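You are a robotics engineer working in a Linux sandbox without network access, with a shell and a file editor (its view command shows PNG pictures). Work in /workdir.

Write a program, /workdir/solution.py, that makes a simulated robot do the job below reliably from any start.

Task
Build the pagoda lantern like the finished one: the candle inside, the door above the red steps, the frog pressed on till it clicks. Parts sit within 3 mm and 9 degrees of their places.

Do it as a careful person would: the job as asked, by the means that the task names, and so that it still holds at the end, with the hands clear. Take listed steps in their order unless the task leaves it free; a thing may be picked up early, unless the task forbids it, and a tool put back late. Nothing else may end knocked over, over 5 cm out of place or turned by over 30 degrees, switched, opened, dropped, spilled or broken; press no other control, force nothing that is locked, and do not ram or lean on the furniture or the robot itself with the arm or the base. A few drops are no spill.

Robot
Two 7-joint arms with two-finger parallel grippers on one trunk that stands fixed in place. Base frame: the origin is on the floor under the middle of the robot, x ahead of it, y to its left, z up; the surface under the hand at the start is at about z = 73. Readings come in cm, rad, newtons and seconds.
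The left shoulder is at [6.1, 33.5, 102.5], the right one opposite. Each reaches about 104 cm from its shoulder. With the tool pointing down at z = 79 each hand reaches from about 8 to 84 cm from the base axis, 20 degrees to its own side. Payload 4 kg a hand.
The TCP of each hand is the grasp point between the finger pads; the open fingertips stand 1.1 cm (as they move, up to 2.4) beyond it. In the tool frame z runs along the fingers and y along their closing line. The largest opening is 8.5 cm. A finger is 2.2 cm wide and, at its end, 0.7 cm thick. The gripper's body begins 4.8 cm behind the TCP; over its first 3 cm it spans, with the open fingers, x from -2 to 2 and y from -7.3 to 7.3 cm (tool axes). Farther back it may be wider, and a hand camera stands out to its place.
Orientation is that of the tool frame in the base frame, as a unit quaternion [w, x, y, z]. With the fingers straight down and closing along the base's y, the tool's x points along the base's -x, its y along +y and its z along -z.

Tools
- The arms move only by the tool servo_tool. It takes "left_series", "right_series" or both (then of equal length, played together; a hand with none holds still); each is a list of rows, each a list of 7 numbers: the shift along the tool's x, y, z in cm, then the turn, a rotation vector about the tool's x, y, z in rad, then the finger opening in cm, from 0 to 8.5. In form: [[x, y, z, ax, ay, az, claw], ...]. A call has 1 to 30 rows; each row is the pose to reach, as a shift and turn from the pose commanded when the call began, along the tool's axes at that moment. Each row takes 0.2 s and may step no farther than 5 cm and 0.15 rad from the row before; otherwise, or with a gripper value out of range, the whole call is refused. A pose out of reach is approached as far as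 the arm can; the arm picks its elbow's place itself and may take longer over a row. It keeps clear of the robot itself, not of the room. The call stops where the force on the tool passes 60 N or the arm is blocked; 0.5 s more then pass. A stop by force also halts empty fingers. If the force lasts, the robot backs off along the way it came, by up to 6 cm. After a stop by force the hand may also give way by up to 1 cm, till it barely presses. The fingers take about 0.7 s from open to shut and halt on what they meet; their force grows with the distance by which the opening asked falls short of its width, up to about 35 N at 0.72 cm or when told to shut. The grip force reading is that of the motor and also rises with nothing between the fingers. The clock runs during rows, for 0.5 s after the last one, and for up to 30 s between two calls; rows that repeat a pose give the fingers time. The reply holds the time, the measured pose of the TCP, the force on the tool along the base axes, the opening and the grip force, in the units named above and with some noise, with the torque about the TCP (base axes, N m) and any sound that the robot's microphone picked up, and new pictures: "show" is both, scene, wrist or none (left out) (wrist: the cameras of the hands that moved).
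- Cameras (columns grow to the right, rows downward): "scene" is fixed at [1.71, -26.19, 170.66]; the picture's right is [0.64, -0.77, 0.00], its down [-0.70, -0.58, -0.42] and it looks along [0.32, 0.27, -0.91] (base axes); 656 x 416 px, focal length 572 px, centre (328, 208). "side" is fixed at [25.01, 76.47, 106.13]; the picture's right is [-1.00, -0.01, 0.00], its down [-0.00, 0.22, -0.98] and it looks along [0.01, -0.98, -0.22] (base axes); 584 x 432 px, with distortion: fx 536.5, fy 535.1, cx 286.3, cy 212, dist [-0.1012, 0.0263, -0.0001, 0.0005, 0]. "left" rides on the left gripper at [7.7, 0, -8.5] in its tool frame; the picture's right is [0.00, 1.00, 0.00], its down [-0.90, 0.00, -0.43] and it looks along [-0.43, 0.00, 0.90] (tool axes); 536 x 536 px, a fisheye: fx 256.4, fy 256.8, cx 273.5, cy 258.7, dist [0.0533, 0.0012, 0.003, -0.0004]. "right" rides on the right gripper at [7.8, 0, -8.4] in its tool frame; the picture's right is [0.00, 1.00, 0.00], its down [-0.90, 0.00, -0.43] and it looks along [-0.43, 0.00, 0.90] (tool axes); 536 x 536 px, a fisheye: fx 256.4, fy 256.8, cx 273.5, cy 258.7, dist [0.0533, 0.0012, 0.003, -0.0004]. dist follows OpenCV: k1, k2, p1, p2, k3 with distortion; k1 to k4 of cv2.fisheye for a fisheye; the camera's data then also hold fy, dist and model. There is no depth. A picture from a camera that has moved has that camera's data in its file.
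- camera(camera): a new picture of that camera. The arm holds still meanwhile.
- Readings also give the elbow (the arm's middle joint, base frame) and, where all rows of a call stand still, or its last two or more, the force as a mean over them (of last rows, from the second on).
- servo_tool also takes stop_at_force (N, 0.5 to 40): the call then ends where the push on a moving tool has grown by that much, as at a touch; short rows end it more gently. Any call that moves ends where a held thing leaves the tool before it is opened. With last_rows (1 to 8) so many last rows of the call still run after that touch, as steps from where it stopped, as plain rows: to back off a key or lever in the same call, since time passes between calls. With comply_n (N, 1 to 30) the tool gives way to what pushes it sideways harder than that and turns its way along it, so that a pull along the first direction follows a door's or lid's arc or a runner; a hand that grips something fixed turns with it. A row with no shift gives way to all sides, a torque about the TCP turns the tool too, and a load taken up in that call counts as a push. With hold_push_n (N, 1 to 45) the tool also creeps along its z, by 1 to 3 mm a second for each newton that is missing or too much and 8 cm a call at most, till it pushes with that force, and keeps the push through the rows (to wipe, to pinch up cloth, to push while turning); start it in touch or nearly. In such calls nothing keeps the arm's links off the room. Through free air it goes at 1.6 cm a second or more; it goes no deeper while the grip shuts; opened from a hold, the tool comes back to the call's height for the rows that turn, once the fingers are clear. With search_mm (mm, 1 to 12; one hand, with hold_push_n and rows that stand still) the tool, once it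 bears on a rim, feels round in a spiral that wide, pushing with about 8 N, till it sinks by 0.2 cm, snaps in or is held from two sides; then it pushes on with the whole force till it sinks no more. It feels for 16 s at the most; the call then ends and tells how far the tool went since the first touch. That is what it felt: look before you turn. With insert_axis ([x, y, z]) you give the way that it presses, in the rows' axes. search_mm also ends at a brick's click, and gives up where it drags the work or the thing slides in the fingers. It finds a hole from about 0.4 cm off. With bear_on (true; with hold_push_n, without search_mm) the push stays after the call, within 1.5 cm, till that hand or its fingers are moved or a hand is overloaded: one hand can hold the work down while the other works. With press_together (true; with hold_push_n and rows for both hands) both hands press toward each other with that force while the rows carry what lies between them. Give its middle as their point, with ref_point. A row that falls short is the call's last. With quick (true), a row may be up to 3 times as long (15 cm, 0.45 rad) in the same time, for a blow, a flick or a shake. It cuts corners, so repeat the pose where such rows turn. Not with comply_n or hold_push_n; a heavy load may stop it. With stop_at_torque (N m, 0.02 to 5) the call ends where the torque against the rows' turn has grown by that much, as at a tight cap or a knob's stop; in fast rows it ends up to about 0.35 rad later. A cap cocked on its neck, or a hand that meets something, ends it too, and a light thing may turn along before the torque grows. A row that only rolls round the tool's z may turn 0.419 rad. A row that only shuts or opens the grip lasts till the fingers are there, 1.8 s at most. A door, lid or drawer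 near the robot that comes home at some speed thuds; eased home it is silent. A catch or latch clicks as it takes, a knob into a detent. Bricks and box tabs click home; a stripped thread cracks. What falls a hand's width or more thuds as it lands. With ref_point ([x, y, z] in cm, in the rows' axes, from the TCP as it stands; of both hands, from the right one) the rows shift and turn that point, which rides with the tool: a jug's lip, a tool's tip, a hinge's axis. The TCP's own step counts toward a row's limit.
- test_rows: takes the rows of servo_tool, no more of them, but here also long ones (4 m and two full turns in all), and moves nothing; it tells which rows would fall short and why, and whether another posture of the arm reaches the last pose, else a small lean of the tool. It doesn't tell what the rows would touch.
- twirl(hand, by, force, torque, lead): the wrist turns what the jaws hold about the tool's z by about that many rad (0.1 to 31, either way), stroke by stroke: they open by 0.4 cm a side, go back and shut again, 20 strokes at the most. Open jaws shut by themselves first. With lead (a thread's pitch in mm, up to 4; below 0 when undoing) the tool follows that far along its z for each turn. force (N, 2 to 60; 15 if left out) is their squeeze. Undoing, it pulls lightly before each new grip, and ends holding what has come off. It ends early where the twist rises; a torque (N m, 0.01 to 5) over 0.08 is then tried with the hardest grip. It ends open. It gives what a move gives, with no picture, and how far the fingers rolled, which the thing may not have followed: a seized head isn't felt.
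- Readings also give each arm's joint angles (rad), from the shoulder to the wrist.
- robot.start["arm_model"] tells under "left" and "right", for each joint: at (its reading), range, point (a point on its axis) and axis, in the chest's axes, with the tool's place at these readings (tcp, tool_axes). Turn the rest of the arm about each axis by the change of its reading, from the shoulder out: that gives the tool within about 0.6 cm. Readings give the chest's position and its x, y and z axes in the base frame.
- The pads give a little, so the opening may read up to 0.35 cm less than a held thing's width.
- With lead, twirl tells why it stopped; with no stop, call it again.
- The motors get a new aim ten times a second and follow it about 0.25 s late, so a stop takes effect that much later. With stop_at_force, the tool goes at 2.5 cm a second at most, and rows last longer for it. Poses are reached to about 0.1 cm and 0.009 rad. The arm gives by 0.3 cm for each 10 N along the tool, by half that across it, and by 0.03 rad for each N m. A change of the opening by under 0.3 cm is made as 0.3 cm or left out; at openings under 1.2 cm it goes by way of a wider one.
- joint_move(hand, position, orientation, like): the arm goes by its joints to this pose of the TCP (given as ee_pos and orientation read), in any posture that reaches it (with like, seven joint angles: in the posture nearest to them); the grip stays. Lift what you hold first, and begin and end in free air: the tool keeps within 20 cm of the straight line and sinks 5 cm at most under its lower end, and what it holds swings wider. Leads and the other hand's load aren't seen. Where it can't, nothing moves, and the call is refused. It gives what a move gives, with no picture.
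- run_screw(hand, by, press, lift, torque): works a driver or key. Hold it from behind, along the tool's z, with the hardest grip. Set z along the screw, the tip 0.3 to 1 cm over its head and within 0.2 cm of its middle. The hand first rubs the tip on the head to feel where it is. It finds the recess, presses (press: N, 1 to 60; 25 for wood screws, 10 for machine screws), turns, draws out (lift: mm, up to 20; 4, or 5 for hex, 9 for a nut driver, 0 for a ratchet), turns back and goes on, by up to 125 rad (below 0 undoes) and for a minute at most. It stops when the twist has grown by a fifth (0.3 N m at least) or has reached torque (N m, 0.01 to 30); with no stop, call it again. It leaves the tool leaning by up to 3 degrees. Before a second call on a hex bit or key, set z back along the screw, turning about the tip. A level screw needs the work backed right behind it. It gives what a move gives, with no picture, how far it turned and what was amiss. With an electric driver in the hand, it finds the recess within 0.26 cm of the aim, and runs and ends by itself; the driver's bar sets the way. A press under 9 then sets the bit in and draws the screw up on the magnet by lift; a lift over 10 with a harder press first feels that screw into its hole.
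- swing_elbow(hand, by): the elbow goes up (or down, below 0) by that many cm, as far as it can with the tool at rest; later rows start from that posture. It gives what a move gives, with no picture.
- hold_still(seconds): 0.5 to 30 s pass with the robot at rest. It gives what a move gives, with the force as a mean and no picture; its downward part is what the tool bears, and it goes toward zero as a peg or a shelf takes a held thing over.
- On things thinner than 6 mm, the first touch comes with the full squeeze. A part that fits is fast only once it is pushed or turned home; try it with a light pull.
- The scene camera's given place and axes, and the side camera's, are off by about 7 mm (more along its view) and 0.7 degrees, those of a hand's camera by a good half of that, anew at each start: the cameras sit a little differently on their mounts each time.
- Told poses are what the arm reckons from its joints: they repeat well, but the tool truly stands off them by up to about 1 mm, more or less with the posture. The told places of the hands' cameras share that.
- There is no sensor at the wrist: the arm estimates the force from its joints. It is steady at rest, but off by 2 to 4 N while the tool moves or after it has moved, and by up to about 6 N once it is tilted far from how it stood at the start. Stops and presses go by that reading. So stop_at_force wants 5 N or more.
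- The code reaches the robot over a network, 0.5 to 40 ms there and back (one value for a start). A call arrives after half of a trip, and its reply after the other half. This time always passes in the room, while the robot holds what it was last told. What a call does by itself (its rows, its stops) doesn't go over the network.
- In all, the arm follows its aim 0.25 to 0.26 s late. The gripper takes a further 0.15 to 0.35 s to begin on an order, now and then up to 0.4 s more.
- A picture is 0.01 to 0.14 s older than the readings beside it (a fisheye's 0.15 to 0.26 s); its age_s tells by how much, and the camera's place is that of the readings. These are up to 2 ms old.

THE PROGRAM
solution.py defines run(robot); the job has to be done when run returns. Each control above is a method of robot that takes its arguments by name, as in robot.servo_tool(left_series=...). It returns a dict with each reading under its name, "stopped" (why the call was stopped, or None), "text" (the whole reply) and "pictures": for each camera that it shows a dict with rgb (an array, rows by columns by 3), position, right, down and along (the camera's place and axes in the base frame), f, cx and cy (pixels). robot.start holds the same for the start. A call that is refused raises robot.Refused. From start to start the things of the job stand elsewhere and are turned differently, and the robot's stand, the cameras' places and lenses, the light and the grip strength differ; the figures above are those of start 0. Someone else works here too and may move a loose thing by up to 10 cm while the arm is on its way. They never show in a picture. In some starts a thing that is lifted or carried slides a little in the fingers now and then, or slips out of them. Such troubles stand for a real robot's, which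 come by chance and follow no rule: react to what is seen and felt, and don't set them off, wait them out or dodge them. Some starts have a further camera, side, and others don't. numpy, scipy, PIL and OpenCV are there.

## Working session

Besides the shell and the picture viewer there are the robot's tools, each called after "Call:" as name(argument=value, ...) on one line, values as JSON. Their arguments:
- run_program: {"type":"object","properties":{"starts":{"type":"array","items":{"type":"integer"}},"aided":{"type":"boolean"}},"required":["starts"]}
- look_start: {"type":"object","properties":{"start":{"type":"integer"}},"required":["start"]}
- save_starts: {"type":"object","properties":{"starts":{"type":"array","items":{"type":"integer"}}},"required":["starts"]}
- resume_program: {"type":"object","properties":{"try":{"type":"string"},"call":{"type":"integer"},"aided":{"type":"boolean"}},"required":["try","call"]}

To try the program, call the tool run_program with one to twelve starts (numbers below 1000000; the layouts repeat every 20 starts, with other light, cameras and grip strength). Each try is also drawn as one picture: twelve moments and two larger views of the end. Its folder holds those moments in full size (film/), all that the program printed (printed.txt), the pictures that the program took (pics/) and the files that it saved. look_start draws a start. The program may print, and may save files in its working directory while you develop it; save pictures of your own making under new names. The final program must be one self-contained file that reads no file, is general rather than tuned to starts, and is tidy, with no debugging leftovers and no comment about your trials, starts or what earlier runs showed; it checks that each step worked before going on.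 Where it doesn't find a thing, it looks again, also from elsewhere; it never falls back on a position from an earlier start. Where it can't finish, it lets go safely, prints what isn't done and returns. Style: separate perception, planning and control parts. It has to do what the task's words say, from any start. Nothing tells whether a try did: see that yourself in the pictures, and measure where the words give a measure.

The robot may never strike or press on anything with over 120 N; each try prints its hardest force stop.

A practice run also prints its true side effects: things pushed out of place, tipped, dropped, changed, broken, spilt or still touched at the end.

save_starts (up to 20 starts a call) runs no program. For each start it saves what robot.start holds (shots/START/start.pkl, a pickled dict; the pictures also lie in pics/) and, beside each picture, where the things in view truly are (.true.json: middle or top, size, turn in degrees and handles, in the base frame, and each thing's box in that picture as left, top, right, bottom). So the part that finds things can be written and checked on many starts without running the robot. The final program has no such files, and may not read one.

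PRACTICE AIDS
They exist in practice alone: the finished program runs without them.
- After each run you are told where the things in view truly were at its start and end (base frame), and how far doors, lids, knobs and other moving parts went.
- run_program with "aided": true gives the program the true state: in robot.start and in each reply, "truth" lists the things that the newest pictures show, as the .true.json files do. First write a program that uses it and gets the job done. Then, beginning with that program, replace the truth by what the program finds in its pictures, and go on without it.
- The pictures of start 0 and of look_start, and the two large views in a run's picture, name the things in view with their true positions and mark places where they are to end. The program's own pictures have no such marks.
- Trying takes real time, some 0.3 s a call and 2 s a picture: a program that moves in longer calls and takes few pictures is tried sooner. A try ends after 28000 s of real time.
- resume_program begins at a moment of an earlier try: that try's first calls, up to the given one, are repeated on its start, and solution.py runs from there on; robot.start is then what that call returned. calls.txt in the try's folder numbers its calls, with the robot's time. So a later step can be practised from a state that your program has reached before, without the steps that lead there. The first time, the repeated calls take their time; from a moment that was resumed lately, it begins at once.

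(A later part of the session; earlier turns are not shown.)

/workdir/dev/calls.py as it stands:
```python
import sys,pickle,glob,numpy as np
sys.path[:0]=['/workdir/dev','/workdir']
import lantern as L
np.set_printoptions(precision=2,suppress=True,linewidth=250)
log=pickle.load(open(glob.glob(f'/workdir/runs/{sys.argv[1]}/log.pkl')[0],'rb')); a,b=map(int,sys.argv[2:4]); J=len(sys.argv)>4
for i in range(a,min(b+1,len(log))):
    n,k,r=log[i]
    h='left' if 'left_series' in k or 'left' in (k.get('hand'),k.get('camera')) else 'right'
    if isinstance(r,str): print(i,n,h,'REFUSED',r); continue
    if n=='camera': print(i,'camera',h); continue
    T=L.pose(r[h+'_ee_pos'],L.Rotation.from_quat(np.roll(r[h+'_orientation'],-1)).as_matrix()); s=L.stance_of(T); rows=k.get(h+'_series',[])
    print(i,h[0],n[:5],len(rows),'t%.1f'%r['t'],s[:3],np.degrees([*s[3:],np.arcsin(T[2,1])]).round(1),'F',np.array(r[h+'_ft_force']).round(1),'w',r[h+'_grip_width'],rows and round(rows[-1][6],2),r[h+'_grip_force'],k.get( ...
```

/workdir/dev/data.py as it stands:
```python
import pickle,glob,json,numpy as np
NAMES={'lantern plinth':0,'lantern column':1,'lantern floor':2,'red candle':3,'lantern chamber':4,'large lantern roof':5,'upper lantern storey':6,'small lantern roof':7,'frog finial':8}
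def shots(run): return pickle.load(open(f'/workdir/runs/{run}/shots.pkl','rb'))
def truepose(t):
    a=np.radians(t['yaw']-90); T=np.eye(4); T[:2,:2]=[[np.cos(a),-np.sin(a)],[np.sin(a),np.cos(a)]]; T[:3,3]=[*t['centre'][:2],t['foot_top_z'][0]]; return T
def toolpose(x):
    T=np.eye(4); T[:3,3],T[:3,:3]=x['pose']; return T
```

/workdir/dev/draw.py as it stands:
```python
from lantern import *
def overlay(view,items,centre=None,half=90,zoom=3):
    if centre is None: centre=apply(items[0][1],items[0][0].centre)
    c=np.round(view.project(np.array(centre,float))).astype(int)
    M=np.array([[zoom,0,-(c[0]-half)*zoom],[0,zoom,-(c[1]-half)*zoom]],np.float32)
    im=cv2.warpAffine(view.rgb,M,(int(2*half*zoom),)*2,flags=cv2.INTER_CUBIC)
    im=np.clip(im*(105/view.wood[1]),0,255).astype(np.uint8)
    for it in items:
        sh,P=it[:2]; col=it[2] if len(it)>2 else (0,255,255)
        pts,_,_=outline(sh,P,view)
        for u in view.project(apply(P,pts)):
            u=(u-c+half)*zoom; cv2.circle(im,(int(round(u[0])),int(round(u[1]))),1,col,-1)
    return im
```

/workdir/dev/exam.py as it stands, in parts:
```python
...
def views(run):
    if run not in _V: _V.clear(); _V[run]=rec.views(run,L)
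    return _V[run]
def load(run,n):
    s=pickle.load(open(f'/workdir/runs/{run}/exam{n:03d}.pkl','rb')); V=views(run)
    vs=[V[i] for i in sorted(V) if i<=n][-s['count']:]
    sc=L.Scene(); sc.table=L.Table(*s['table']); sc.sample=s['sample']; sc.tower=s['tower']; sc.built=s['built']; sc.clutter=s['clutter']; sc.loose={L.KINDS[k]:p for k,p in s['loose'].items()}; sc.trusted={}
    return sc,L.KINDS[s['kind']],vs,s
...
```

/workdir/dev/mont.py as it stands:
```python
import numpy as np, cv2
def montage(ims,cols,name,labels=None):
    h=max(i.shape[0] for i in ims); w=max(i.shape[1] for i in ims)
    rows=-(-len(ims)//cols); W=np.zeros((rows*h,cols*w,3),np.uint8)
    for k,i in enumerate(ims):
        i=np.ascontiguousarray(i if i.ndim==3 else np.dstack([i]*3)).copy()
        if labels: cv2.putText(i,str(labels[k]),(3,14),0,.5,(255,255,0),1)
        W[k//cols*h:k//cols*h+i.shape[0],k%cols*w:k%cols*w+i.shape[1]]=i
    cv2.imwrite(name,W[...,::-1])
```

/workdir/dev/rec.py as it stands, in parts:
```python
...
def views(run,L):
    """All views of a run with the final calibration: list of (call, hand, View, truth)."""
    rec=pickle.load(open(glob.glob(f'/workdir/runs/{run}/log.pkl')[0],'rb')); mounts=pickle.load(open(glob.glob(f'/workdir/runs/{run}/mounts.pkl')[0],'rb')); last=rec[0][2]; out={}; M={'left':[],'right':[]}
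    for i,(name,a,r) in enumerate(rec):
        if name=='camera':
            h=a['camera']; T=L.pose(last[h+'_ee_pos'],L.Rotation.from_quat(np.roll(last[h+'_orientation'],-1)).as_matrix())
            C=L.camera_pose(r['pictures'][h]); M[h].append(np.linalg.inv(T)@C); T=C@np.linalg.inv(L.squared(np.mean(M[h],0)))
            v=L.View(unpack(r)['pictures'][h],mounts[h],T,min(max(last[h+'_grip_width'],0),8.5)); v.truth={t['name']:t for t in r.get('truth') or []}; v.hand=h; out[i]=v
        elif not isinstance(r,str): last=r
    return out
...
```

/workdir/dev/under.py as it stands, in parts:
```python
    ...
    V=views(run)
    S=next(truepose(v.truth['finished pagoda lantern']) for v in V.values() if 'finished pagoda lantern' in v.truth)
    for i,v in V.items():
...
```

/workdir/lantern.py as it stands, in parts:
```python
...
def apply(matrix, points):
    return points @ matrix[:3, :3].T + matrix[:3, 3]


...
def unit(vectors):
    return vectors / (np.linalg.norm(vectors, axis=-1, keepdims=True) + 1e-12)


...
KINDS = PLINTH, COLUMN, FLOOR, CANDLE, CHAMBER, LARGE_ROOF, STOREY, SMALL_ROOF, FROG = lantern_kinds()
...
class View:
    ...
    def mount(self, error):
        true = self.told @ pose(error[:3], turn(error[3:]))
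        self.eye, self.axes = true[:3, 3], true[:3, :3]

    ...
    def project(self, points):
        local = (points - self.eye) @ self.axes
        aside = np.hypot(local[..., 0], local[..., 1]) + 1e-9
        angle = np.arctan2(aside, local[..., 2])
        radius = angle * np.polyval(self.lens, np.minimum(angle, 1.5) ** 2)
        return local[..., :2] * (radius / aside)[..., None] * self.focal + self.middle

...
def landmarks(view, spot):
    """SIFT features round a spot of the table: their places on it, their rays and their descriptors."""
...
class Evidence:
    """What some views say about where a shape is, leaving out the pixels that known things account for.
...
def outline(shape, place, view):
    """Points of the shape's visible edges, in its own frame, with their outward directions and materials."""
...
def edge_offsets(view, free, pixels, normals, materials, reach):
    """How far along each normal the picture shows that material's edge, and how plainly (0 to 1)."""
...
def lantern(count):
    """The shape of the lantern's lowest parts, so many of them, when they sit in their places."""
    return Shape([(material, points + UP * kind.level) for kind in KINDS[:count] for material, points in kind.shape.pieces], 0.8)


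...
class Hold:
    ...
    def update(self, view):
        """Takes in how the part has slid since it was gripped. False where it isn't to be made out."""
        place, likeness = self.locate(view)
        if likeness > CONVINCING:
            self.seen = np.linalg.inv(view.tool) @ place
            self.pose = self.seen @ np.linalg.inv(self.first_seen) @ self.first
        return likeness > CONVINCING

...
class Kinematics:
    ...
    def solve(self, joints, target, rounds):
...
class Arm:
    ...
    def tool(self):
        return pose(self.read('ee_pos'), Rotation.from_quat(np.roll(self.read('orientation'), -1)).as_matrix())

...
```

```bash
cd /workdir && python dev/calls.py 021_start201 112 162 j
```

```text
112 r servo 5 t183.6 [ 36.09 -29.55  76.39] [-29.7   0.1  -0.1] F [ 0.2  1.2 -1.4] w 4.93 4.9 0.0 6   [-0.15  0.61 -0.34  2.32  0.68  0.31  1.83]
113 r servo 1 t185.3 [ 36.09 -29.55  76.4 ] [-29.7   0.1  -0.1] F [ 0.2  1.3 -1.4] w 3.08 2.3 38.4    [-0.15  0.61 -0.34  2.32  0.68  0.31  1.83]
114 camera right
115 r servo 13 t188.6 [ 51.54 -14.98  80.04] [-22.8  -0.2   0.3] F [ 0.3 -0.9 -0.7] w 3.08 2.3 38.6    [ 0.05  0.79 -0.53  1.67  0.51  0.81  1.94]
116 r servo 2 t189.5 [ 51.52 -15.01  83.09] [-22.8  -0.1   0.2] F [0.8 0.  0.2] w 3.08 2.3 38.6    [ 0.03  0.74 -0.56  1.65  0.48  0.89  1.97]
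117 r servo 8 t192.4 [ 50.18 -15.02  83.42] [-22.7  43.5   0.3] F [ 0.9  2.1 -0.9] w 3.08 2.3 38.9  stopped in row 8 (right hand): the arm was blocked (forearm on somethi  [-0.12  1.21 -0.71  0.99  0.14  1.67  2.32]
118 r servo 1 t193.7 [ 50.19 -15.03  83.44] [-22.7  43.5   0.3] F [ 0.7  2.1 -1. ] w 5.17 5.1 0.1    [-0.12  1.21 -0.71  0.99  0.14  1.67  2.32]
119 r hold_ 0 t194.7 [ 50.19 -15.03  83.43] [-22.7  43.5   0.3] F [ 0.7  2.2 -0.9] w 5.17 [] 0.0    [-0.12  1.21 -0.71  0.99  0.14  1.67  2.32]
120 r servo 3 t195.8 [ 50.17 -15.05  89.46] [-22.8  43.5  -0. ] F [-0.2  2.3 -0.3] w 5.17 5.1 0.0    [-0.12  1.13 -0.73  0.95  0.11  1.77  2.28]
121 r servo 7 t197.3 [ 50.15 -14.99 102.92] [-22.8  43.4  -0. ] F [ 0.7  1.2 -0.5] w 5.17 5.1 0.0    [-0.07  1.01 -0.77  0.74  0.03  2.05  2.18]
122 r servo 12 t198.6 [ 50.11 -15.02 103.12] [-23.   43.3   0.2] F [ 1.5  1.6 -1.8] w 8.51 8.5 0.0    [-0.09  1.01 -0.8   0.74  0.05  2.05  2.17]
123 r servo 3 t199.3 [ 50.12 -15.01 103.3 ] [-23.   43.3   0.2] F [ 0.   2.9 -1.4] w 8.51 8.5 0.1    [-0.08  1.01 -0.8   0.74  0.05  2.06  2.17]
124 r servo 3 t200.2 [ 50.04 -15.04 103.65] [-23.5  42.9   0.6] F [ 1.9  1.3 -0.7] w 8.51 8.5 0.0    [-0.09  0.99 -0.81  0.75  0.04  2.04  2.16]
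125 r servo 10 t200.9 [ 50.   -15.05 103.95] [-23.5  43.    0.5] F [ 1.3  2.6 -1. ] w 8.51 8.5 0.0    [-0.09  0.99 -0.81  0.74  0.04  2.05  2.16]
126 r servo 3 t201.7 [ 50.02 -15.05 104.17] [-23.5  42.9   0.6] F [ 1.8  2.8 -0.7] w 8.51 8.5 0.1    [-0.09  0.99 -0.81  0.74  0.04  2.06  2.16]
127 r servo 3 t202.5 [ 49.99 -15.05 104.37] [-23.4  42.6   0.9] F [ 0.5  1.2 -0.7] w 8.51 8.5 0.0    [-0.09  0.98 -0.81  0.74  0.04  2.05  2.16]
128 r servo 10 t203.3 [ 49.99 -15.07 104.58] [-24.   42.6   0.9] F [ 1.1  1.2 -1.8] w 8.51 8.5 0.0    [-0.1   0.98 -0.81  0.74  0.03  2.05  2.15]
129 r servo 3 t204.0 [ 49.91 -15.14 104.8 ] [-24.   42.6   0.9] F [ 0.7  1.4 -1.2] w 8.51 8.5 0.1    [-0.1   0.98 -0.81  0.75  0.03  2.05  2.15]
130 r servo 3 t204.9 [ 49.89 -15.1  105.01] [-24.   42.6   0.9] F [ 1.1  2.9 -1.2] w 8.51 8.5 0.2    [-0.1   0.98 -0.81  0.74  0.03  2.06  2.15]
131 r servo 10 t205.8 [ 49.87 -15.1  105.11] [-24.   42.6   0.9] F [ 0.7  3.  -1.6] w 8.51 8.5 0.1    [-0.1   0.97 -0.81  0.74  0.03  2.06  2.15]
132 r servo 3 t206.7 [ 50.   -15.2  105.53] [-24.7  41.9   1.1] F [ 1.   2.4 -0.8] w 8.51 8.5 0.1    [-0.12  0.98 -0.88  0.74  0.07  2.06  2.11]
133 r servo 3 t207.6 [ 49.97 -15.18 105.84] [-25.   41.7   1.4] F [ 0.6  1.1 -2.3] w 8.51 8.5 0.1    [-0.12  0.97 -0.88  0.74  0.07  2.05  2.11]
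134 r servo 10 t208.4 [ 50.13 -15.24 106.21] [-25.   41.3   1.8] F [ 1.1  1.6 -1.2] w 8.51 8.5 0.0    [-0.12  0.96 -0.88  0.74  0.07  2.05  2.11]
135 r servo 3 t209.1 [ 50.15 -15.33 106.56] [-25.5  41.2   1.9] F [-0.2  2.5 -0.5] w 8.51 8.5 0.0    [-0.13  0.96 -0.88  0.73  0.07  2.06  2.11]
136 r servo 2 t210.0 [ 50.15 -15.34 106.72] [-25.5  40.9   2.2] F [-0.1  0.8 -1.5] w 8.51 8.5 0.0    [-0.11  0.94 -0.81  0.74  0.02  2.05  2.14]
137 r servo 9 t210.8 [ 50.15 -15.35 106.85] [-25.5  40.9   2.2] F [ 0.6  1.7 -0.8] w 8.51 8.5 0.0    [-0.11  0.94 -0.81  0.73  0.02  2.05  2.14]
138 r servo 2 t211.5 [ 50.05 -15.35 106.98] [-26.   40.9   2.3] F [ 0.9  0.5 -0.8] w 8.51 8.5 0.1    [-0.12  0.93 -0.82  0.74  0.01  2.05  2.13]
139 r servo 2 t212.5 [ 50.07 -15.33 107.03] [-26.   41.    2.2] F [ 0.7  1.  -1.5] w 8.51 8.5 0.1    [-0.12  0.93 -0.82  0.74  0.01  2.05  2.13]
140 r servo 9 t213.3 [ 49.99 -15.36 107.1 ] [-26.   41.    2.3] F [ 0.   2.2 -0.1] w 8.51 8.5 0.1    [-0.12  0.93 -0.82  0.74  0.01  2.05  2.13]
141 r servo 2 t214.0 [ 49.99 -15.24 107.28] [-26.   40.5   1.9] F [-0.9  0.3 -0.8] w 8.51 8.5 0.1    [-0.11  0.93 -0.81  0.74  0.02  2.05  2.12]
142 r servo 2 t214.9 [ 50.01 -15.4  107.47] [-26.5  40.5   2.1] F [-0.1  1.2 -0.1] w 8.51 8.5 0.1    [-0.14  0.95 -0.91  0.74  0.07  2.05  2.08]
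143 r servo 9 t215.6 [ 50.   -15.37 107.75] [-26.5  40.2   2.4] F [-0.3  1.1 -0.8] w 8.51 8.5 0.0    [-0.14  0.94 -0.91  0.74  0.07  2.05  2.08]
144 r servo 2 t216.3 [ 50.01 -15.37 107.87] [-26.5  40.2   2.4] F [-1.1  1.3 -1.8] w 8.51 8.5 0.1    [-0.13  0.93 -0.87  0.74  0.04  2.05  2.1 ]
145 r servo 2 t217.2 [ 50.01 -15.36 107.94] [-26.5  40.2   2.4] F [-0.1  1.6  0. ] w 8.51 8.5 0.0    [-0.13  0.93 -0.87  0.73  0.04  2.05  2.1 ]
146 r servo 13 t217.9 [ 49.9  -15.42 108.08] [-26.7  40.    2.1] F [0.7 1.2 0.1] w 8.51 8.5 0.0    [-0.13  0.92 -0.86  0.74  0.04  2.05  2.09]
147 r servo 2 t218.7 [ 49.87 -15.34 108.14] [-26.6  40.    2.3] F [ 0.3  3.  -1.1] w 8.51 8.5 0.0    [-0.13  0.92 -0.87  0.74  0.04  2.05  2.09]
148 r servo 2 t219.6 [ 49.82 -15.41 108.26] [-26.8  40.1   2.2] F [0.  2.  0.2] w 8.51 8.5 0.1    [-0.13  0.92 -0.87  0.74  0.04  2.05  2.09]
149 r servo 13 t220.3 [ 49.78 -15.29 108.33] [-26.8  40.1   2.2] F [ 1.9  2.1 -0.1] w 8.51 8.5 0.1    [-0.13  0.92 -0.87  0.74  0.04  2.05  2.09]
150 r servo 2 t221.0 [ 49.71 -15.34 108.4 ] [-27.1  39.8   2. ] F [0.  0.4 0.8] w 8.51 8.5 0.1    [-0.13  0.91 -0.86  0.75  0.03  2.05  2.09]
151 r servo 2 t221.9 [ 49.69 -15.3  108.45] [-26.9  39.8   2. ] F [0.2 0.2 0.9] w 8.51 8.5 0.1    [-0.13  0.91 -0.87  0.75  0.03  2.05  2.08]
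152 r servo 13 t222.6 [ 49.69 -15.31 108.45] [-27.1  39.8   2. ] F [0.4 0.1 0.9] w 8.51 8.5 0.1    [-0.13  0.91 -0.87  0.75  0.03  2.05  2.08]
153 r servo 2 t223.3 [ 49.6  -15.36 108.55] [-27.1  39.8   2. ] F [ 1.3  1.1 -0.7] w 8.51 8.5 0.1    [-0.14  0.91 -0.87  0.75  0.03  2.05  2.08]
154 r servo 7 t225.4 [ 49.64 -15.33 108.56] [-27.3  -0.2  -0.3] F [-0.3  0.5 -0.2] w 8.51 8.5 0.1    [-0.07  0.49 -0.8   1.23  0.35  1.56  2.  ]
155 r servo 2 t226.3 [ 49.62 -15.32 110.02] [-27.3  -0.1  -0.3] F [ 0.1  0.7 -0.2] w 8.51 8.5 0.0    [-0.07  0.49 -0.81  1.19  0.35  1.61  2.  ]
156 r servo 6 t228.0 [ 44.91 -24.   108.01] [-15.2 -14.9  -0.2] F [2.3 1.2 0.5] w 8.51 8.5 0.0    [-0.44  0.12 -0.87  1.7   0.28  1.18  2.38]
157 camera right
158 r servo 11 t230.8 [ 42.    -3.96 108.  ] [-14.7 -15.1  -0. ] F [2.  1.3 0.2] w 8.51 8.5 0.1    [ 0.23  0.39 -0.9   1.45  0.56  1.4   1.72]
159 camera right
160 r servo 11 t233.5 [ 40.    16.03 107.98] [-14.9 -15.   -0.1] F [ 2.2  0.1 -0.4] w 8.51 8.5 0.0    [ 0.83  0.76 -0.75  0.81  0.76  1.72  1.57]
161 camera right
162 r servo 17 t239.1 [ 43.05 -17.8   83.47] [45.  -0.   0.1] F [ 0.8  0.1 -0.2] w 8.51 8.5 0.0    [-0.31  0.83 -1.11  1.94  0.92  0.99  2.68]
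```

```bash
cd /workdir && python dev/calls.py 021_start204 142 164 j; python dev/calls.py 021_start204 300 308 j; python dev/calls.py 021_start208 74 84 j; cat dev/exam.py
```

```text
142 camera right
143 r servo 9 t225.5 [48.33 -4.24 77.19] [12.1 -0.2 -0. ] F [-1.5  1.5 -1.5] w 5.8 5.0 29.7    [ 0.05  1.1  -1.03  1.59  1.04  1.09  1.97]
144 r servo 2 t226.4 [48.33 -4.18 80.18] [12.1 -0.2  0.1] F [ 3.  -1.6 -0.2] w 5.8 5.0 29.4    [ 0.04  1.05 -1.07  1.57  1.    1.13  2.  ]
145 r servo 8 t229.1 [46.98 -4.33 80.47] [12.6 34.2  0.1] F [ 1.2 -1.9 -0.5] w 5.8 5.0 29.5  stopped in row 7 (right hand): the arm was blocked (forearm on somethi  [ 0.2   1.35 -1.06  0.87  0.67  1.8   2.41]
146 r servo 1 t230.2 [46.98 -4.33 80.49] [12.6 34.   0.1] F [ 0.8 -1.9  0.1] w 7.84 7.8 0.2    [ 0.2   1.35 -1.06  0.87  0.67  1.8   2.41]
147 r hold_ 0 t231.2 [46.97 -4.33 80.47] [12.6 34.   0.1] F [ 0.9 -1.9  0.2] w 7.8 [] 0.0    [ 0.2   1.35 -1.06  0.87  0.67  1.8   2.41]
148 r servo 3 t232.3 [46.95 -4.41 86.51] [12.6 34.   0.1] F [ 2.6 -2.8  0.3] w 7.8 7.8 0.0    [ 0.2   1.26 -1.08  0.84  0.62  1.89  2.4 ]
149 r servo 6 t235.2 [47.03 -4.33 98.39] [12.5 33.4  0.4] F [ 0.1 -1.6 -0.2] w 7.84 7.8 0.1    [ 0.45  0.98 -0.19  0.66 -0.06  2.05  2.75]
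150 r servo 10 t236.4 [47.12 -4.36 98.87] [12.  32.9  0.3] F [ 0.5 -2.3 -0.3] w 8.52 8.5 0.2    [ 0.45  0.97 -0.19  0.66 -0.07  2.05  2.74]
151 r servo 3 t237.1 [47.14 -4.38 99.31] [11.9 32.4  0.8] F [ 0.  -1.5  0.4] w 8.52 8.5 0.1    [ 0.45  0.96 -0.19  0.67 -0.07  2.05  2.74]
152 r servo 3 t238.0 [47.12 -4.41 99.52] [11.9 32.4  0.8] F [ 1.8 -2.6  0.9] w 8.52 8.5 0.0    [ 0.42  0.97 -0.29  0.66 -0.    2.05  2.7 ]
153 r servo 10 t238.8 [47.06 -4.41 99.81] [12.  32.   0.3] F [ 1.6 -1.6 -1.2] w 8.52 8.5 0.1    [ 0.42  0.96 -0.29  0.66  0.    2.05  2.7 ]
154 r servo 3 t239.5 [46.99 -4.46 99.99] [11.9 32.   0.6] F [ 1.9 -1.8 -1. ] w 8.52 8.5 0.2    [ 0.42  0.96 -0.29  0.66 -0.    2.06  2.7 ]
155 r servo 3 t240.4 [ 46.99  -4.45 100.19] [11.9 32.   0.6] F [ 1.8 -2.7 -1.6] w 8.52 8.5 0.0    [ 0.42  0.96 -0.29  0.66 -0.    2.06  2.7 ]
156 r servo 10 t241.1 [ 46.87  -4.49 100.42] [11.9 31.6  0.4] F [ 1.4 -0.7 -1.4] w 8.52 8.5 0.0    [ 0.42  0.94 -0.29  0.67  0.    2.05  2.7 ]
157 r servo 3 t242.1 [ 46.97  -4.66 101.68] [11.1 30.2  1.1] F [ 0.3 -0.8 -0.7] w 8.52 8.5 0.1    [ 0.34  0.95 -0.57  0.68  0.17  2.05  2.59]
158 r servo 3 t243.2 [ 46.9   -4.59 102.03] [11.2 30.2  1.2] F [ 0.9 -1.6 -1.7] w 8.52 8.5 0.1    [ 0.41  0.91 -0.31  0.68  0.    2.05  2.68]
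159 r servo 9 t244.0 [ 46.89  -4.62 102.22] [11.2 30.2  1.2] F [ 1.1 -2.  -2. ] w 8.52 8.5 0.0    [ 0.41  0.91 -0.32  0.67  0.    2.06  2.68]
160 r servo 3 t244.7 [ 46.77  -4.63 102.46] [11.2 29.7  0.7] F [ 2.2 -1.9 -1.1] w 8.52 8.5 0.0    [ 0.41  0.9  -0.31  0.68  0.01  2.05  2.68]
161 r servo 5 t246.5 [ 46.81  -4.69 102.4 ] [11.  -0.3  0.2] F [ 2.  -0.8 -1.6] w 8.52 8.5 0.0    [ 0.41  0.49 -0.31  1.31  0.15  1.36  2.61]
162 r servo 4 t247.8 [ 46.79  -4.72 110.04] [11.  -0.1  0.2] F [ 2.5 -0.8  0.8] w 8.52 8.5 0.1    [ 0.44  0.46 -0.29  1.1   0.13  1.59  2.64]
163 r servo 9 t250.2 [ 44.95 -24.03 107.97] [-14.9 -15.   -0.1] F [ 0.5 -0.7  0.6] w 8.52 8.5 0.1    [ 0.19  0.06 -0.16  1.72  0.17  1.15  2.48]
164 camera right
300 r servo 2 t451.3 [49.8   3.82 82.58] [10.7  0.2  0.2] F [ 0.7  0.4 -2.6] w 4.0 3.2 29.3    [ 0.4   0.92 -0.59  1.31  0.52  1.07  2.27]
301 r servo 8 t453.9 [48.68  3.84 82.7 ] [10.6 29.5  0.3] F [ 1.4 -0.9 -2.9] w 4.0 3.2 29.6  stopped in row 6 (right hand): the arm was blocked; the commanded pose  [ 0.45  1.28 -0.65  0.58  0.33  1.81  2.52]
302 r servo 1 t455.0 [48.69  3.84 82.75] [10.5 29.6  0.4] F [-0.9 -1.7  0. ] w 6.04 6.0 0.0    [ 0.45  1.28 -0.65  0.58  0.33  1.81  2.52]
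303 r hold_ 0 t456.0 [48.68  3.83 82.72] [10.5 29.6  0.4] F [-0.9 -1.8  0.1] w 6.04 [] 0.1    [ 0.45  1.28 -0.65  0.58  0.33  1.81  2.52]
304 r servo 3 t457.1 [48.67  3.83 87.63] [10.5 29.6 -0.2] F [ 1.6 -0.9 -0.3] w 6.04 6.0 0.1    [ 0.47  1.24 -0.65  0.51  0.31  1.92  2.51]
305 r servo 14 t460.0 [ 46.95   0.7  105.76] [ 8.9 21.6  0.3] F [-1.3 -2.3 -0.1] w 8.52 8.5 0.1    [ 0.5   0.89 -0.36  0.55  0.06  2.05  2.54]
306 r servo 4 t461.4 [ 46.91   0.71 105.8 ] [ 8.8 -0.1 -0.1] F [0.1 0.  1. ] w 8.52 8.5 0.0    [ 0.51  0.56 -0.34  1.08  0.18  1.52  2.48]
307 r servo 3 t462.6 [ 46.93   0.75 110.02] [ 8.8 -0.1 -0.1] F [ 2.6 -2.5 -0.6] w 8.52 8.5 0.0    [ 0.53  0.57 -0.35  0.94  0.19  1.66  2.49]
308 r servo 11 t465.3 [ 44.92 -24.   107.94] [-15.1 -14.6   0.1] F [ 0.5 -1.1  0.7] w 8.52 8.5 0.0    [ 0.13  0.07 -0.21  1.72  0.17  1.15  2.48]
74 r servo 5 t107.2 [56.98 -6.89 78.37] [-3.1 -8.  -0.1] F [-0.2 -1.6 -0.9] w 3.08 2.3 34.5    [ 0.24  0.89 -0.48  1.5   0.65  0.79  2.09]
75 r servo 2 t108.1 [56.97 -6.85 81.35] [-3.1 -8.  -0.1] F [ 0.   0.9 -1.1] w 3.08 2.3 34.5    [ 0.23  0.85 -0.51  1.48  0.62  0.85  2.12]
76 r servo 7 t110.2 [56.97 -6.91 81.33] [-3.3 34.4  0.1] F [0.3 0.6 0.5] w 3.08 2.3 34.0    [ 0.3   1.44 -0.56  0.22  0.26  2.04  2.6 ]
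77 r servo 1 t111.4 [56.97 -6.9  81.33] [-3.3 34.4  0.1] F [0.3 0.6 0.7] w 5.12 5.1 0.1    [ 0.3   1.44 -0.56  0.22  0.26  2.04  2.6 ]
78 r hold_ 0 t112.4 [56.97 -6.9  81.34] [-3.3 34.4  0.1] F [0.3 0.7 0.7] w 5.12 [] 0.0    [ 0.3   1.44 -0.56  0.22  0.26  2.04  2.6 ]
79 r servo 13 t114.8 [ 52.84  -7.09 102.46] [-1.3 24.7 -0. ] F [ 1.2 -1.   0. ] w 8.53 8.5 0.1    [ 0.34  0.95 -0.26  0.54 -0.01  2.05  2.58]
80 r servo 2 t115.5 [ 52.89  -7.21 102.91] [-1.2 24.5  0.3] F [ 0.2 -0.3 -0.7] w 8.53 8.5 0.0    [ 0.34  0.94 -0.27  0.54 -0.01  2.05  2.58]
81 r servo 5 t117.2 [ 52.8   -7.27 102.99] [-1.4 -0.1 -0.1] F [ 0.8 -0.3 -1.2] w 8.53 8.5 0.1    [ 0.4   0.57 -0.19  1.14  0.11  1.44  2.54]
82 r servo 4 t118.5 [ 52.76  -7.22 110.  ] [-1.4 -0.  -0.1] F [ 0.4 -0.1  0.4] w 8.53 8.5 0.1    [ 0.41  0.56 -0.2   0.93  0.11  1.66  2.55]
83 r servo 9 t120.8 [ 44.93 -23.94 107.97] [-14.9 -14.8   0.1] F [ 0.2 -0.3 -0.2] w 8.53 8.5 0.0    [ 0.21  0.07 -0.14  1.72  0.17  1.15  2.48]
84 camera right
import sys,pickle,glob,time; sys.path[:0]=['/workdir','/workdir/dev']
import lantern as L, rec, numpy as np
from data import NAMES
from draw import overlay
from mont import montage
TN={i:n for n,i in NAMES.items()}
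_V={}
def views(run):
    if run not in _V: _V.clear(); _V[run]=rec.views(run,L)
    return _V[run]
def load(run,n):
    s=pickle.load(open(f'/workdir/runs/{run}/exam{n:03d}.pkl','rb')); V=views(run)
    vs=[V[i] for i in sorted(V) if i<=n][-s['count']:]
    sc=L.Scene(); sc.table=L.Table(*s['table']); sc.sample=s['sample']; sc.tower=s['tower']; sc.built=s['built']; sc.clutter=s['clutter']; sc.loose={L.KINDS[k]:p for k,p in s['loose'].items()}; sc.trusted={}
    return sc,L.KINDS[s['kind']],vs,s
if __name__=='__main__':
    ims=[]
    for a in sys.argv[1:]:
        run,n=a.split(':'); sc,k,vs,s=load(run,int(n)); t=s['truth'][TN[s['kind']]]; before=sc.loose[k]; t0=time.time()
        ok=sc.examine(k,vs,s['reach']); P=sc.loose[k]
        print(a,k.name,ok,L.apply(P,k.shape.centre)-t['centre'],round(np.degrees(L.tilt_of(P))),t['tilt'],t['centre'],round(time.time()-t0,1))
        ims+=[overlay(v,[(k.shape,P)],half=100,zoom=1.5) for v in vs]
    montage(ims,4,'/workdir/pics/m.png')
```

```bash
cd /workdir && grep -H calib runs/0{15,16,19,20,21}_*/log.txt | cut -c6-100; for r in runs/0{15,19,20,21}_*; do echo $r $(grep -m1 "tower True" $r/log.txt | sed 's/.*err//'); done; grep -h EXAMINE runs/0{15,19,20,21}_*/log.txt | grep -v cerr | awk '{$1="";print}' | head -60
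```

```text
015_start42/log.txt: 24 calib [-0.15 -0.07  0.08] [-0.34  0.12  0.24] 1496
015_start43/log.txt: 24 calib [ 0.44 -0.1  -0.51] [-0.41  0.01  0.67] 5777
015_start48/log.txt: 24 calib [-0.01 -0.01 -0.28] [ 0.04  0.03 -0.13] 784
015_start48/log.txt:135 calib [ 0.04 -0.09  0.97] [-0.31 -0.04  0.66] 167
015_start49/log.txt: 27 calib [-0.11  0.29  0.39] [-0.3   0.07  0.17] 1507
015_start56/log.txt: 24 calib [-0.49 -0.08 -0.48] [-0.29  0.34 -0.41] 427
015_start64/log.txt: 24 calib [0.02 0.35 0.65] [0.23 0.09 0.11] 1782
019_start100/log.txt: 24 calib [-0.05  0.43 -0.05] [0.09 0.18 0.58] 3826
019_start101/log.txt: 24 calib [ 0.11 -0.17 -0.06] [ 0.36  0.21 -0.35] 938
019_start108/log.txt: 24 calib [ 0.2   0.34 -0.21] [ 0.07 -0.09  0.13] 1104
019_start108/log.txt:138 calib [-0.31  0.06 -0.39] [ 0.1   0.03 -0.07] 355
019_start109/log.txt: 27 calib [ 0.12 -0.16 -0.84] [-0.25 -0.03  0.31] 731
019_start113/log.txt: 24 calib [0.11 0.25 0.22] [-0.06  0.07 -0.27] 1329
019_start116/log.txt: 24 calib [-0.39  0.08  0.28] [-0.12 -0.46 -0.  ] 236
020_start201/log.txt: 24 calib [-0.03 -0.24 -0.55] [ 0.06 -0.08  0.33] 855
020_start202/log.txt: 24 calib [ 0.52 -0.21  0.43] [ 0.2   0.18 -0.07] 1203
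020_start203/log.txt: 24 calib [-0.02  0.05 -0.62] [-0.44  0.02 -0.17] 4117
020_start204/log.txt: 24 calib [-0.2   0.43  0.49] [ 0.04  0.1  -0.07] 1694
020_start205/log.txt: 24 calib [-0.22 -0.08  0.36] [-0.12  0.22 -0.19] 743
020_start206/log.txt: 24 calib [-0.11 -0.09 -0.12] [-0.1   0.16  0.2 ] 3653
020_start207/log.txt: 24 calib [-0.12 -0.27 -0.17] [ 0.05 -0.31 -0.18] 815
020_start207/log.txt:387 calib [ 0.1   0.34 -0.19] [-0.13 -0.45 -0.38] 510
020_start216/log.txt: 24 calib [ 0.12  0.32 -0.76] [-0.02  0.08 -0.12] 473
021_start201/log.txt: 25 calib [-0.01 -0.23 -0.65] [-0.03 -0.13  0.31] 860
021_start203/log.txt: 25 calib [ 0.08  0.11 -0.42] [-0.22 -0.18 -0.13] 4151
021_start204/log.txt: 26 calib [-0.2   0.51  0.52] [ 0.2   0.13 -0.12] 1749
021_start207/log.txt: 25 calib [-0.18 -0.29 -0.16] [ 0.03 -0.16 -0.17] 916
021_start207/log.txt:225 calib [ 0.09  0.25 -0.25] [-0.14 -0.38 -0.69] 499
021_start208/log.txt: 25 calib [-0.06  0.58  0.89] [-0.07 -0.06 -0.29] 777
021_start208/log.txt:204 calib [ 0.21 -0.08  0.88] [ 0.19 -0.02 -0.17] 223
021_start216/log.txt: 25 calib [ 0.18  0.44 -0.9 ] [-0.01 -0.05 -0.07] 418
runs/015_start42 [ 0.07 -0.09 0. ] 0 tilt 0
runs/015_start43 [-0.13 0.09 0. ] 0 tilt 0
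runs/015_start48 [0.07 0.06 0. ] -1 tilt 0
runs/015_start49 [-0.11 0.01 0. ] 0 tilt 0
runs/015_start56 [-0. 0.02 0. ] -1 tilt 0
runs/015_start64 [-0.11 0. 0. ] 0 tilt 0
runs/019_start100 [-0.07 -0.01 0. ] 0 tilt 0
runs/019_start101 [-0.13 0.07 0. ] 0 tilt 0
runs/019_start108 [ 0.19 -0. 0. ] -1 tilt 0
runs/019_start109 [-0.03 -0.02 0. ] 0 tilt 0
runs/019_start113 [-0.11 -0.08 0. ] -1 tilt 0
runs/019_start116 [0.01 0.03 0. ] -1 tilt 0
runs/020_start201 [-0.09 -0.01 0. ] 0 tilt 0
runs/020_start202 [ 0.17 -0.03 0. ] 0 tilt 0
runs/020_start203 [0.04 0.02 0. ] 0 tilt 0
runs/020_start204 [-0.01 0.18 0. ] 0 tilt 0
runs/020_start205 [0.13 0.03 0. ] 0 tilt 0
runs/020_start206 [-0.06 0.1 0. ] 0 tilt 0
runs/020_start207 [-0.11 0.21 0. ] 0 tilt 0
runs/020_start216 [-0.03 0.18 0. ] 0 tilt 0
runs/021_start201 [-0.02 0.01 0. ] 0 tilt 0
runs/021_start203 [-0.03 0.03 0. ] 0 tilt 0
runs/021_start204 [0.05 0.15 0. ] 0 tilt 0
runs/021_start207 [-0.12 0.17 0. ] 0 tilt 0
runs/021_start208 [-0.01 0.03 0. ] 0 tilt 0
runs/021_start216 [0.18 0.27 0. ] -1 tilt 0
 EXAMINE storey 4 True err [-0. 0.08 0. ] 0 tilt 0
 EXAMINE column 4 True err [ 0.03 -0.08 -0. ] 0 tilt 0
 EXAMINE floor 4 True err [-0. -0. 0.] 0 tilt 0
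 EXAMINE candle 4 True err [ 0.02 -0.08 0. ] 0 tilt 0
 EXAMINE column 4 True err [ 0.06 0.02 -0. ] 1 tilt 0
 EXAMINE column 4 True err [-0.11 -0.06 -0. ] 0 tilt 0
 EXAMINE candle 4 True err [ 0.17 -0.02 -0. ] 0 tilt 0
 EXAMINE small roof 4 True err [ 0.07 0. -0. ] 0 tilt 0
 EXAMINE frog 4 True err [ 0.04 0.04 -0. ] 1 tilt 0
 EXAMINE floor 4 True err [ 0.08 -0.08 -0. ] 0 tilt 0
 EXAMINE chamber 4 True err [ 0.03 -0.05 -0. ] 90 tilt 0
 EXAMINE frog 4 True err [ 0.06 -0.06 -0. ] -3 tilt 0
 EXAMINE column 4 True err [0.09 0.05 0. ] 0 tilt 0
 EXAMINE floor 4 True err [0.07 0.09 0. ] 1 tilt 0
 EXAMINE floor 4 True err [0.09 0.08 0. ] 0 tilt 0
 EXAMINE small roof 4 True err [0.11 0.12 0. ] 0 tilt 0
 EXAMINE chamber 4 True err [0.01 0.02 0. ] 180 tilt 0
 EXAMINE chamber 4 True err [-0.05 -0. 0. ] 0 tilt 0
 EXAMINE storey 4 True err [-0.06 -0. 0. ] 0 tilt 0
 EXAMINE column 4 True err [-0.1 0.21 -0. ] 2 tilt 0
 EXAMINE floor 4 True err [-0.12 0.13 0. ] 1 tilt 0
 EXAMINE candle 4 True err [ 0.08 -0.04 0. ] 0 tilt 0
 EXAMINE column 4 True err [-0.16 -0.05 0. ] 0 tilt 0
 EXAMINE candle 4 True err [ 0. -0.11 0. ] 0 tilt 0
 EXAMINE chamber 4 True err [-0.02 -0.04 0. ] 91 tilt 0
 EXAMINE floor 4 True err [-0.02 -0.09 -0. ] 0 tilt 0
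 EXAMINE chamber 4 True err [ 0.06 0.01 -0. ] 0 tilt 0
 EXAMINE frog 4 True err [ 0.02 -0.05 -0. ] -7 tilt 0
 EXAMINE column 4 True err [-0.09 0.09 -0. ] 0 tilt 0
 EXAMINE column 4 True err [-0.11 0.07 -0. ] 1 tilt 0
 EXAMINE floor 4 True err [-0.1 0.04 0. ] 1 tilt 0
 EXAMINE chamber 4 True err [-0.06 0.12 -0. ] 180 tilt 0
 EXAMINE large roof 4 True err [-0.07 0.12 0. ] 0 tilt 0
 EXAMINE frog 4 True err [-0.01 0.06 -0. ] -16 tilt 0
 EXAMINE floor 4 True err [-0.11 0.08 0. ] 1 tilt 0
 EXAMINE large roof 4 True err [-0.1 0.16 -0. ] 0 tilt 0
 EXAMINE small roof 4 True err [-0.18 0.18 0. ] 0 tilt 0
 EXAMINE candle 4 True err [-0.09 -0.02 0. ] 0 tilt 0
 EXAMINE candle 4 True err [-0.15 0.01 0. ] 0 tilt 0
 EXAMINE large roof 4 True err [-0.02 0.05 -0. ] 0 tilt 0
 EXAMINE storey 4 True err [-0.05 0.04 -0. ] 0 tilt 0
 EXAMINE frog 4 True err [-0.09 -0.06 -0. ] 29 tilt 0
 EXAMINE column 4 True err [ 0.01 -0.16 0.5 ] 0 tilt 0
 EXAMINE column 4 True err [ 0.16 -0.13 0.43] 1 tilt 0
 EXAMINE column 4 True err [ 0.16 -0.18 0.47] 1 tilt 0
 EXAMINE column 4 True err [ 0.08 -0.12 0.43] 1 tilt 0
 EXAMINE column 4 True err [ 0.13 -0.14 0.45] 0 tilt 0
 EXAMINE column 4 True err [ 0.1 -0.11 0.47] 1 tilt 0
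 EXAMINE column 4 True err [ 0.14 -0.17 0.45] 0 tilt 0
 EXAMINE column 4 True err [ 0.06 -0.1 0.45] 1 tilt 0
 EXAMINE column 4 True err [ 0.04 -0.09 0.44] 1 tilt 0
 EXAMINE column 4 True err [ 0.04 -0.16 0.45] 1 tilt 0
 EXAMINE column 4 True err [ 0.13 -0.15 0.46] 1 tilt 0
 EXAMINE column 4 True err [ 0.11 -0.1 0.42] 1 tilt 0
 EXAMINE column 4 True err [ 0.04 -0.1 0.48] 0 tilt 0
 EXAMINE column 4 True err [ 0.11 -0.14 0.44] 1 tilt 0
 EXAMINE column 4 True err [ 0.17 -0.2 0.43] 0 tilt 0
 EXAMINE column 4 True err [ 0.05 -0.17 0.43] 0 tilt 0
 EXAMINE column 4 True err [ 0.16 -0.17 0.43] 1 tilt 0
 EXAMINE column 4 True err [ 0.09 -0.2 0.43] 1 tilt 0grep: runs/016_*/log.txt: No such file or directory
```

```bash
cd /workdir && cat > dev/calz.py <<'E'
import sys,glob,re,itertools; sys.path[:0]=['/workdir','/workdir/dev']
import lantern as L, rec, numpy as np, cv2, pickle
def calib_sets(run):
    V=rec.views(run,L); out=[]
    for line in open(f'/workdir/runs/{run}/log.txt'):
        if ' calib ' in line:
            n=int(line.split()[0]); h=V[n].hand
            vs=[V[i] for i in sorted(V) if i<=n and V[i].hand==h]
            if h=='left': vs=vs[-6:]
            out.append((n,h,vs,np.array([*vs[-1].tool[:2,3],73])))
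    return out
def pairs_of(views,spot):
    marked = [(view, marks) for view in views if (marks := L.landmarks(view, spot))]
    pairs = []
    for (first, a), (second, b) in itertools.combinations(marked, 2):
        matches = [(best.queryIdx, best.trainIdx) for best, rival in cv2.BFMatcher().knnMatch(a[2], b[2], k=2) if best.distance < 0.75 * rival.distance]
        if matches and np.linalg.norm(first.eye - second.eye) > 2:
            i, j = np.array(matches).T
            near = np.linalg.norm(a[0][i] - b[0][j], axis=1) < 3.5
            pairs.append((first, second, a[1][i[near]], b[1][j[near]]))
    return pairs
def tri(first,second,a,b):
    a,b,base=a@first.axes.T,b@second.axes.T,second.eye-first.eye
    c=(a*b).sum(1); s=(a@base-c*(b@base))/(1-c*c); t=(c*(a@base)-b@base)/(1-c*c)
    p,q=first.eye+a*s[:,None],second.eye+b*t[:,None]
    return (p+q)/2,np.linalg.norm(p-q,axis=1),np.arccos(c)
if __name__=='__main__':
  for run in sorted(sum((glob.glob('/workdir/runs/'+g) for g in sys.argv[1:]),[])):
    run=run.split('/')[-1]
    for n,h,vs,spot in calib_sets(run):
        P=[tri(*p) for p in pairs_of(vs,spot) if len(p[2])]
        X,g,ang=(np.concatenate(c) for c in zip(*P)); ok=(g<0.08)&(ang>0.25)
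        z=X[ok,2]-73
        print(run,h,vs[0].tool is None or '',len(X),ok.sum(),np.histogram(z,np.arange(-0.9,1.31,0.2))[0],'med %.2f'%np.median(z[abs(z)<0.7]) if (abs(z)<.7).any() else '',flush=True)
E
python dev/calz.py '021_*' '020_start216' '019_*' '015_start48' '015_start56'
```

```text
015_start48 right  1083 439 [ 0  0  5 10 10  2  4 16 33 78 74] med 0.04
015_start48 left  426 169 [ 0  2  0  0  1  1  1 11  6 48 57] med 0.53
015_start56 right  790 225 [ 0  2  3 19 16  4  8  8 14 12 16] med 0.00
019_start100 right  4053 2493 [  0   1   2   6   8   6   5  16  61 385 263] med 0.26
019_start101 right  1488 674 [ 1  3  4  4  7 14 44 40 52 44 21] med 0.42
019_start108 right  1394 608 [  3   1   4   5  15   8   6  23  52  80 132] med 0.24
019_start108 left  398 175 [ 0  0  0  0  5  3  2  1  1  5 99] med 0.11
019_start109 right  1200 376 [ 0  2  2  4  1  0  1  5  7 10 45] med -0.12
019_start113 right  1745 758 [ 2  3  7  7  7 11  2  5 10  6  5] med -0.00
019_start116 right  595 117 [ 0  1  0  8  9  5  6  4 10  8  6] med 0.06
020_start216 right  815 195 [ 0  0  0  4  7  8  7  5 12 15 20] med 0.22
021_start201 right  1181 533 [ 1  0  0  3  1  5  4 10 29 45 41] med 0.48
021_start203 right  4596 2685 [  1   2   4   5   8  17  39 119 352 277  43] med 0.57
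021_start204 right  2096 977 [  4   4   5   3  13   9  11  18  23  75 172] med 0.24
021_start207 right  1462 549 [ 0  1  2  5  4  5 11 15 26 69 88] med 0.40
021_start207 left  559 280 [  0   1   1   5   1   2   0   3  31 133  12] med -0.11
021_start208 right  1300 500 [ 1  1  2  8 10 12  4 16 39 68 64] med 0.13
021_start208 left  526 239 [  0   0   1   1   1   1   5  10  11 112  61] med 0.51
021_start216 right  744 155 [ 1  1  0  1  3 11  3 10  5  3  6] med 0.28
```

```bash
cd /workdir && cat dev/data.py && cat > dev/caltrue.py <<'E'
import sys,glob,pickle,os; sys.path[:0]=['/workdir','/workdir/dev']
import lantern as L, rec, numpy as np
from calz import calib_sets
from data import NAMES,truepose
def things_of(vs):
    T={}
    for v in vs: T.update(v.truth)
    out=[(L.KINDS[NAMES[n]].shape,truepose(t)) for n,t in T.items() if n in NAMES and t['tilt']<2 and t['centre'][2]<77]
    if 'finished pagoda lantern' in T: out.append((L.lantern(9),truepose(T['finished pagoda lantern'])))
    return out
def true_mount(vs,things,e):
    e=e.copy()
    for v in vs: v.mount(e)
    frees=[L.Evidence(vs,None,[o for o in things if o[1] is not p]).free for s,p in things]
    for reach in (7,5,3,3):
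        rows=[]
        for (s,p),fr in zip(things,frees):
            for v,f in zip(vs,fr):
                v.mount(e); pts,out,mat=L.outline(s,p,v)
                if not len(pts): continue
                W=L.apply(p,pts); px=v.project(W); n=L.unit(v.project(L.apply(p,pts+.02*out))-px); sl=[]
                for ax in np.eye(6):
                    v.mount(e+1e-4*ax); sl.append(((v.project(W)-px)*n).sum(1)*1e4)
                v.mount(e)
                rows.append(np.column_stack([*sl,np.ones(len(px)),*L.edge_offsets(v,f,px,n,mat,reach)]))
        R=np.vstack(rows); S,o,pl=R[:,:7],R[:,7],R[:,8]; st=np.zeros(7)
        for sc in (reach,reach/2,reach/3,reach/3):
            w=pl/(1+((o-S@st)/sc)**2); st=np.linalg.solve(S.T*w@S,S.T*w@o)
        e+=st[:6]
    return e,st[6]
def tooloff(v,e):
    """Where points 12 cm beyond the camera near the TCP appear shifted, in tool axes."""
    C=np.linalg.inv(v.tool)@v.told; return C[:3,:3]@e[:3]
if __name__=='__main__':
  out={}
  for run in sorted(sum((glob.glob('/workdir/runs/'+g) for g in sys.argv[1:]),[])):
    run=run.split('/')[-1]; M=pickle.load(open(f'/workdir/runs/{run}/mounts.pkl','rb'))
    for n,h,vs,spot in calib_sets(run):
        e,b=true_mount(vs,things_of(vs),M[h]); d=M[h]-e; out[run,h]=e
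        print(run,h,'true',e[:3],np.degrees(e[3:]),'bias %.2f'%b,'err tool',tooloff(vs[0],d),np.degrees(d[3:]),flush=True)
  pickle.dump(out,open('/workdir/dev/truemounts.pkl','wb'))
E
time python dev/caltrue.py '021_*' '020_*' '019_*' '015_*'
```

```text
import pickle,glob,json,numpy as np
NAMES={'lantern plinth':0,'lantern column':1,'lantern floor':2,'red candle':3,'lantern chamber':4,'large lantern roof':5,'upper lantern storey':6,'small lantern roof':7,'frog finial':8}
def shots(run): return pickle.load(open(f'/workdir/runs/{run}/shots.pkl','rb'))
def truepose(t):
    a=np.radians(t['yaw']-90); T=np.eye(4); T[:2,:2]=[[np.cos(a),-np.sin(a)],[np.sin(a),np.cos(a)]]; T[:3,3]=[*t['centre'][:2],t['foot_top_z'][0]]; return T
def toolpose(x):
    T=np.eye(4); T[:3,3],T[:3,:3]=x['pose']; return T
015_start42 right true [-0.2 -0.1  0. ] [-0.34  0.2   0.24] bias -0.13 err tool [-0.06  0.06  0.06] [-0.   -0.08 -0.  ]
015_start43 right true [ 0.5  -0.01 -0.39] [-0.35 -0.15  0.61] bias -0.14 err tool [ 0.13 -0.06 -0.07] [-0.06  0.16  0.06]
015_start48 right true [ 0.01 -0.03 -0.23] [ 0.03 -0.05 -0.1 ] bias -0.09 err tool [ 0.01 -0.02 -0.06] [ 0.01  0.08 -0.03]
015_start48 left true [0.07 0.   0.97] [-0.05 -0.09  0.71] bias -0.17 err tool [ 0.08 -0.02  0.04] [-0.26  0.05 -0.05]
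015_start49 right true [-0.08  0.26  0.4 ] [-0.34 -0.03  0.18] bias -0.17 err tool [-0.03 -0.03 -0.02] [ 0.04  0.1  -0.01]
015_start56 right true [-0.46 -0.01 -0.45] [-0.13  0.28 -0.4 ] bias -0.14 err tool [ 0.08 -0.03 -0.  ] [-0.16  0.06 -0.  ]
015_start64 right true [0.14 0.26 0.6 ] [-0.06  0.02  0.17] bias -0.11 err tool [-0.11 -0.12  0.01] [ 0.3   0.07 -0.06]
019_start100 right true [-0.12  0.5  -0.05] [0.26 0.32 0.5 ] bias -0.17 err tool [0.06 0.08 0.03] [-0.17 -0.14  0.08]
019_start101 right true [ 0.17 -0.12 -0.2 ] [ 0.23  0.07 -0.29] bias -0.10 err tool [-0.02 -0.06  0.15] [ 0.13  0.14 -0.06]
019_start108 right true [ 0.19  0.38 -0.16] [ 0.2  -0.12  0.05] bias -0.18 err tool [ 0.06  0.01 -0.03] [-0.13  0.03  0.08]
019_start108 left true [-0.27 -0.02 -0.47] [-0.04 -0.06 -0.21] bias -0.05 err tool [-0.11 -0.04  0.04] [0.15 0.1  0.14]
019_start109 right true [ 0.05 -0.21 -0.7 ] [-0.14  0.06  0.34] bias -0.23 err tool [ 0.02  0.07 -0.14] [-0.1  -0.09 -0.03]
019_start113 right true [0.17 0.23 0.23] [-0.1  -0.01 -0.28] bias -0.12 err tool [-0.01 -0.06 -0.02] [0.05 0.08 0.01]
019_start116 right true [-0.43  0.02  0.42] [-0.1  -0.44  0.14] bias -0.09 err tool [ 0.01  0.04 -0.16] [-0.01 -0.02 -0.14]
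020_start201 right true [-0.01 -0.24 -0.56] [ 0.07 -0.08  0.38] bias -0.05 err tool [-0.   -0.03  0.01] [-0.01  0.   -0.05]
020_start202 right true [ 0.41 -0.25  0.33] [ 0.17  0.31 -0.1 ] bias -0.17 err tool [-0.08  0.1   0.08] [ 0.02 -0.13  0.03]
020_start203 right true [ 0.01  0.14 -0.54] [-0.27 -0.09 -0.07] bias -0.10 err tool [ 0.11 -0.03 -0.03] [-0.17  0.11 -0.1 ]
020_start204 right true [-0.11  0.37  0.52] [-0.1  -0.07  0.02] bias -0.11 err tool [-0.05 -0.09 -0.05] [ 0.14  0.17 -0.09]
020_start205 right true [-0.19 -0.07  0.42] [-0.02  0.07 -0.19] bias -0.06 err tool [ 0.03 -0.02 -0.05] [-0.1   0.15 -0.  ]
020_start206 right true [-0.07 -0.13 -0.11] [-0.13  0.09  0.17] bias -0.11 err tool [-0.04 -0.04 -0.03] [0.03 0.07 0.03]
020_start207 right true [-0.02 -0.31 -0.1 ] [-0.17 -0.57  0.03] bias -0.13 err tool [-0.   -0.11 -0.08] [ 0.22  0.25 -0.21]
020_start207 left true [ 0.06  0.29 -0.43] [-0.22 -0.42 -0.18] bias -0.04 err tool [-0.15  0.04  0.19] [ 0.09 -0.03 -0.2 ]
020_start216 right true [ 0.02  0.35 -0.46] [ 0.4   0.26 -0.12] bias -0.21 err tool [ 0.16  0.1  -0.26] [-0.43 -0.18  0.01]
021_start201 right true [ 0.02 -0.29 -0.58] [-0.01 -0.13  0.38] bias -0.05 err tool [-0.03 -0.03 -0.09] [-0.01  0.   -0.07]
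021_start203 right true [ 0.04  0.18 -0.54] [-0.19 -0.12 -0.07] bias -0.13 err tool [0.01 0.04 0.14] [-0.03 -0.06 -0.06]
021_start204 right true [-0.07  0.43  0.51] [-0.03 -0.1  -0.03] bias -0.11 err tool [-0.08 -0.13 -0.03] [ 0.23  0.23 -0.09]
021_start207 right true [-0.07 -0.32 -0.06] [-0.17 -0.47  0.03] bias -0.12 err tool [ 0.02 -0.1  -0.1 ] [ 0.2   0.31 -0.2 ]
021_start207 left true [ 0.1   0.33 -0.41] [-0.11 -0.52 -0.14] bias -0.08 err tool [ 0.01 -0.01  0.18] [-0.03  0.14 -0.55]
021_start208 right true [0.03 0.47 0.82] [-0.29 -0.25 -0.14] bias 0.00 err tool [-0.13 -0.09  0.01] [ 0.21  0.19 -0.15]
021_start208 left true [ 0.22 -0.01  0.81] [ 0.31 -0.04 -0.25] bias -0.16 err tool [ 0.03 -0.01  0.1 ] [-0.12  0.02  0.08]
021_start216 right true [ 0.02  0.41 -0.49] [ 0.5   0.29 -0.2 ] bias -0.18 err tool [ 0.15  0.16 -0.38] [-0.51 -0.34  0.13]
real	2m31.575s
user	3m14.567s
sys	0m2.015s
```

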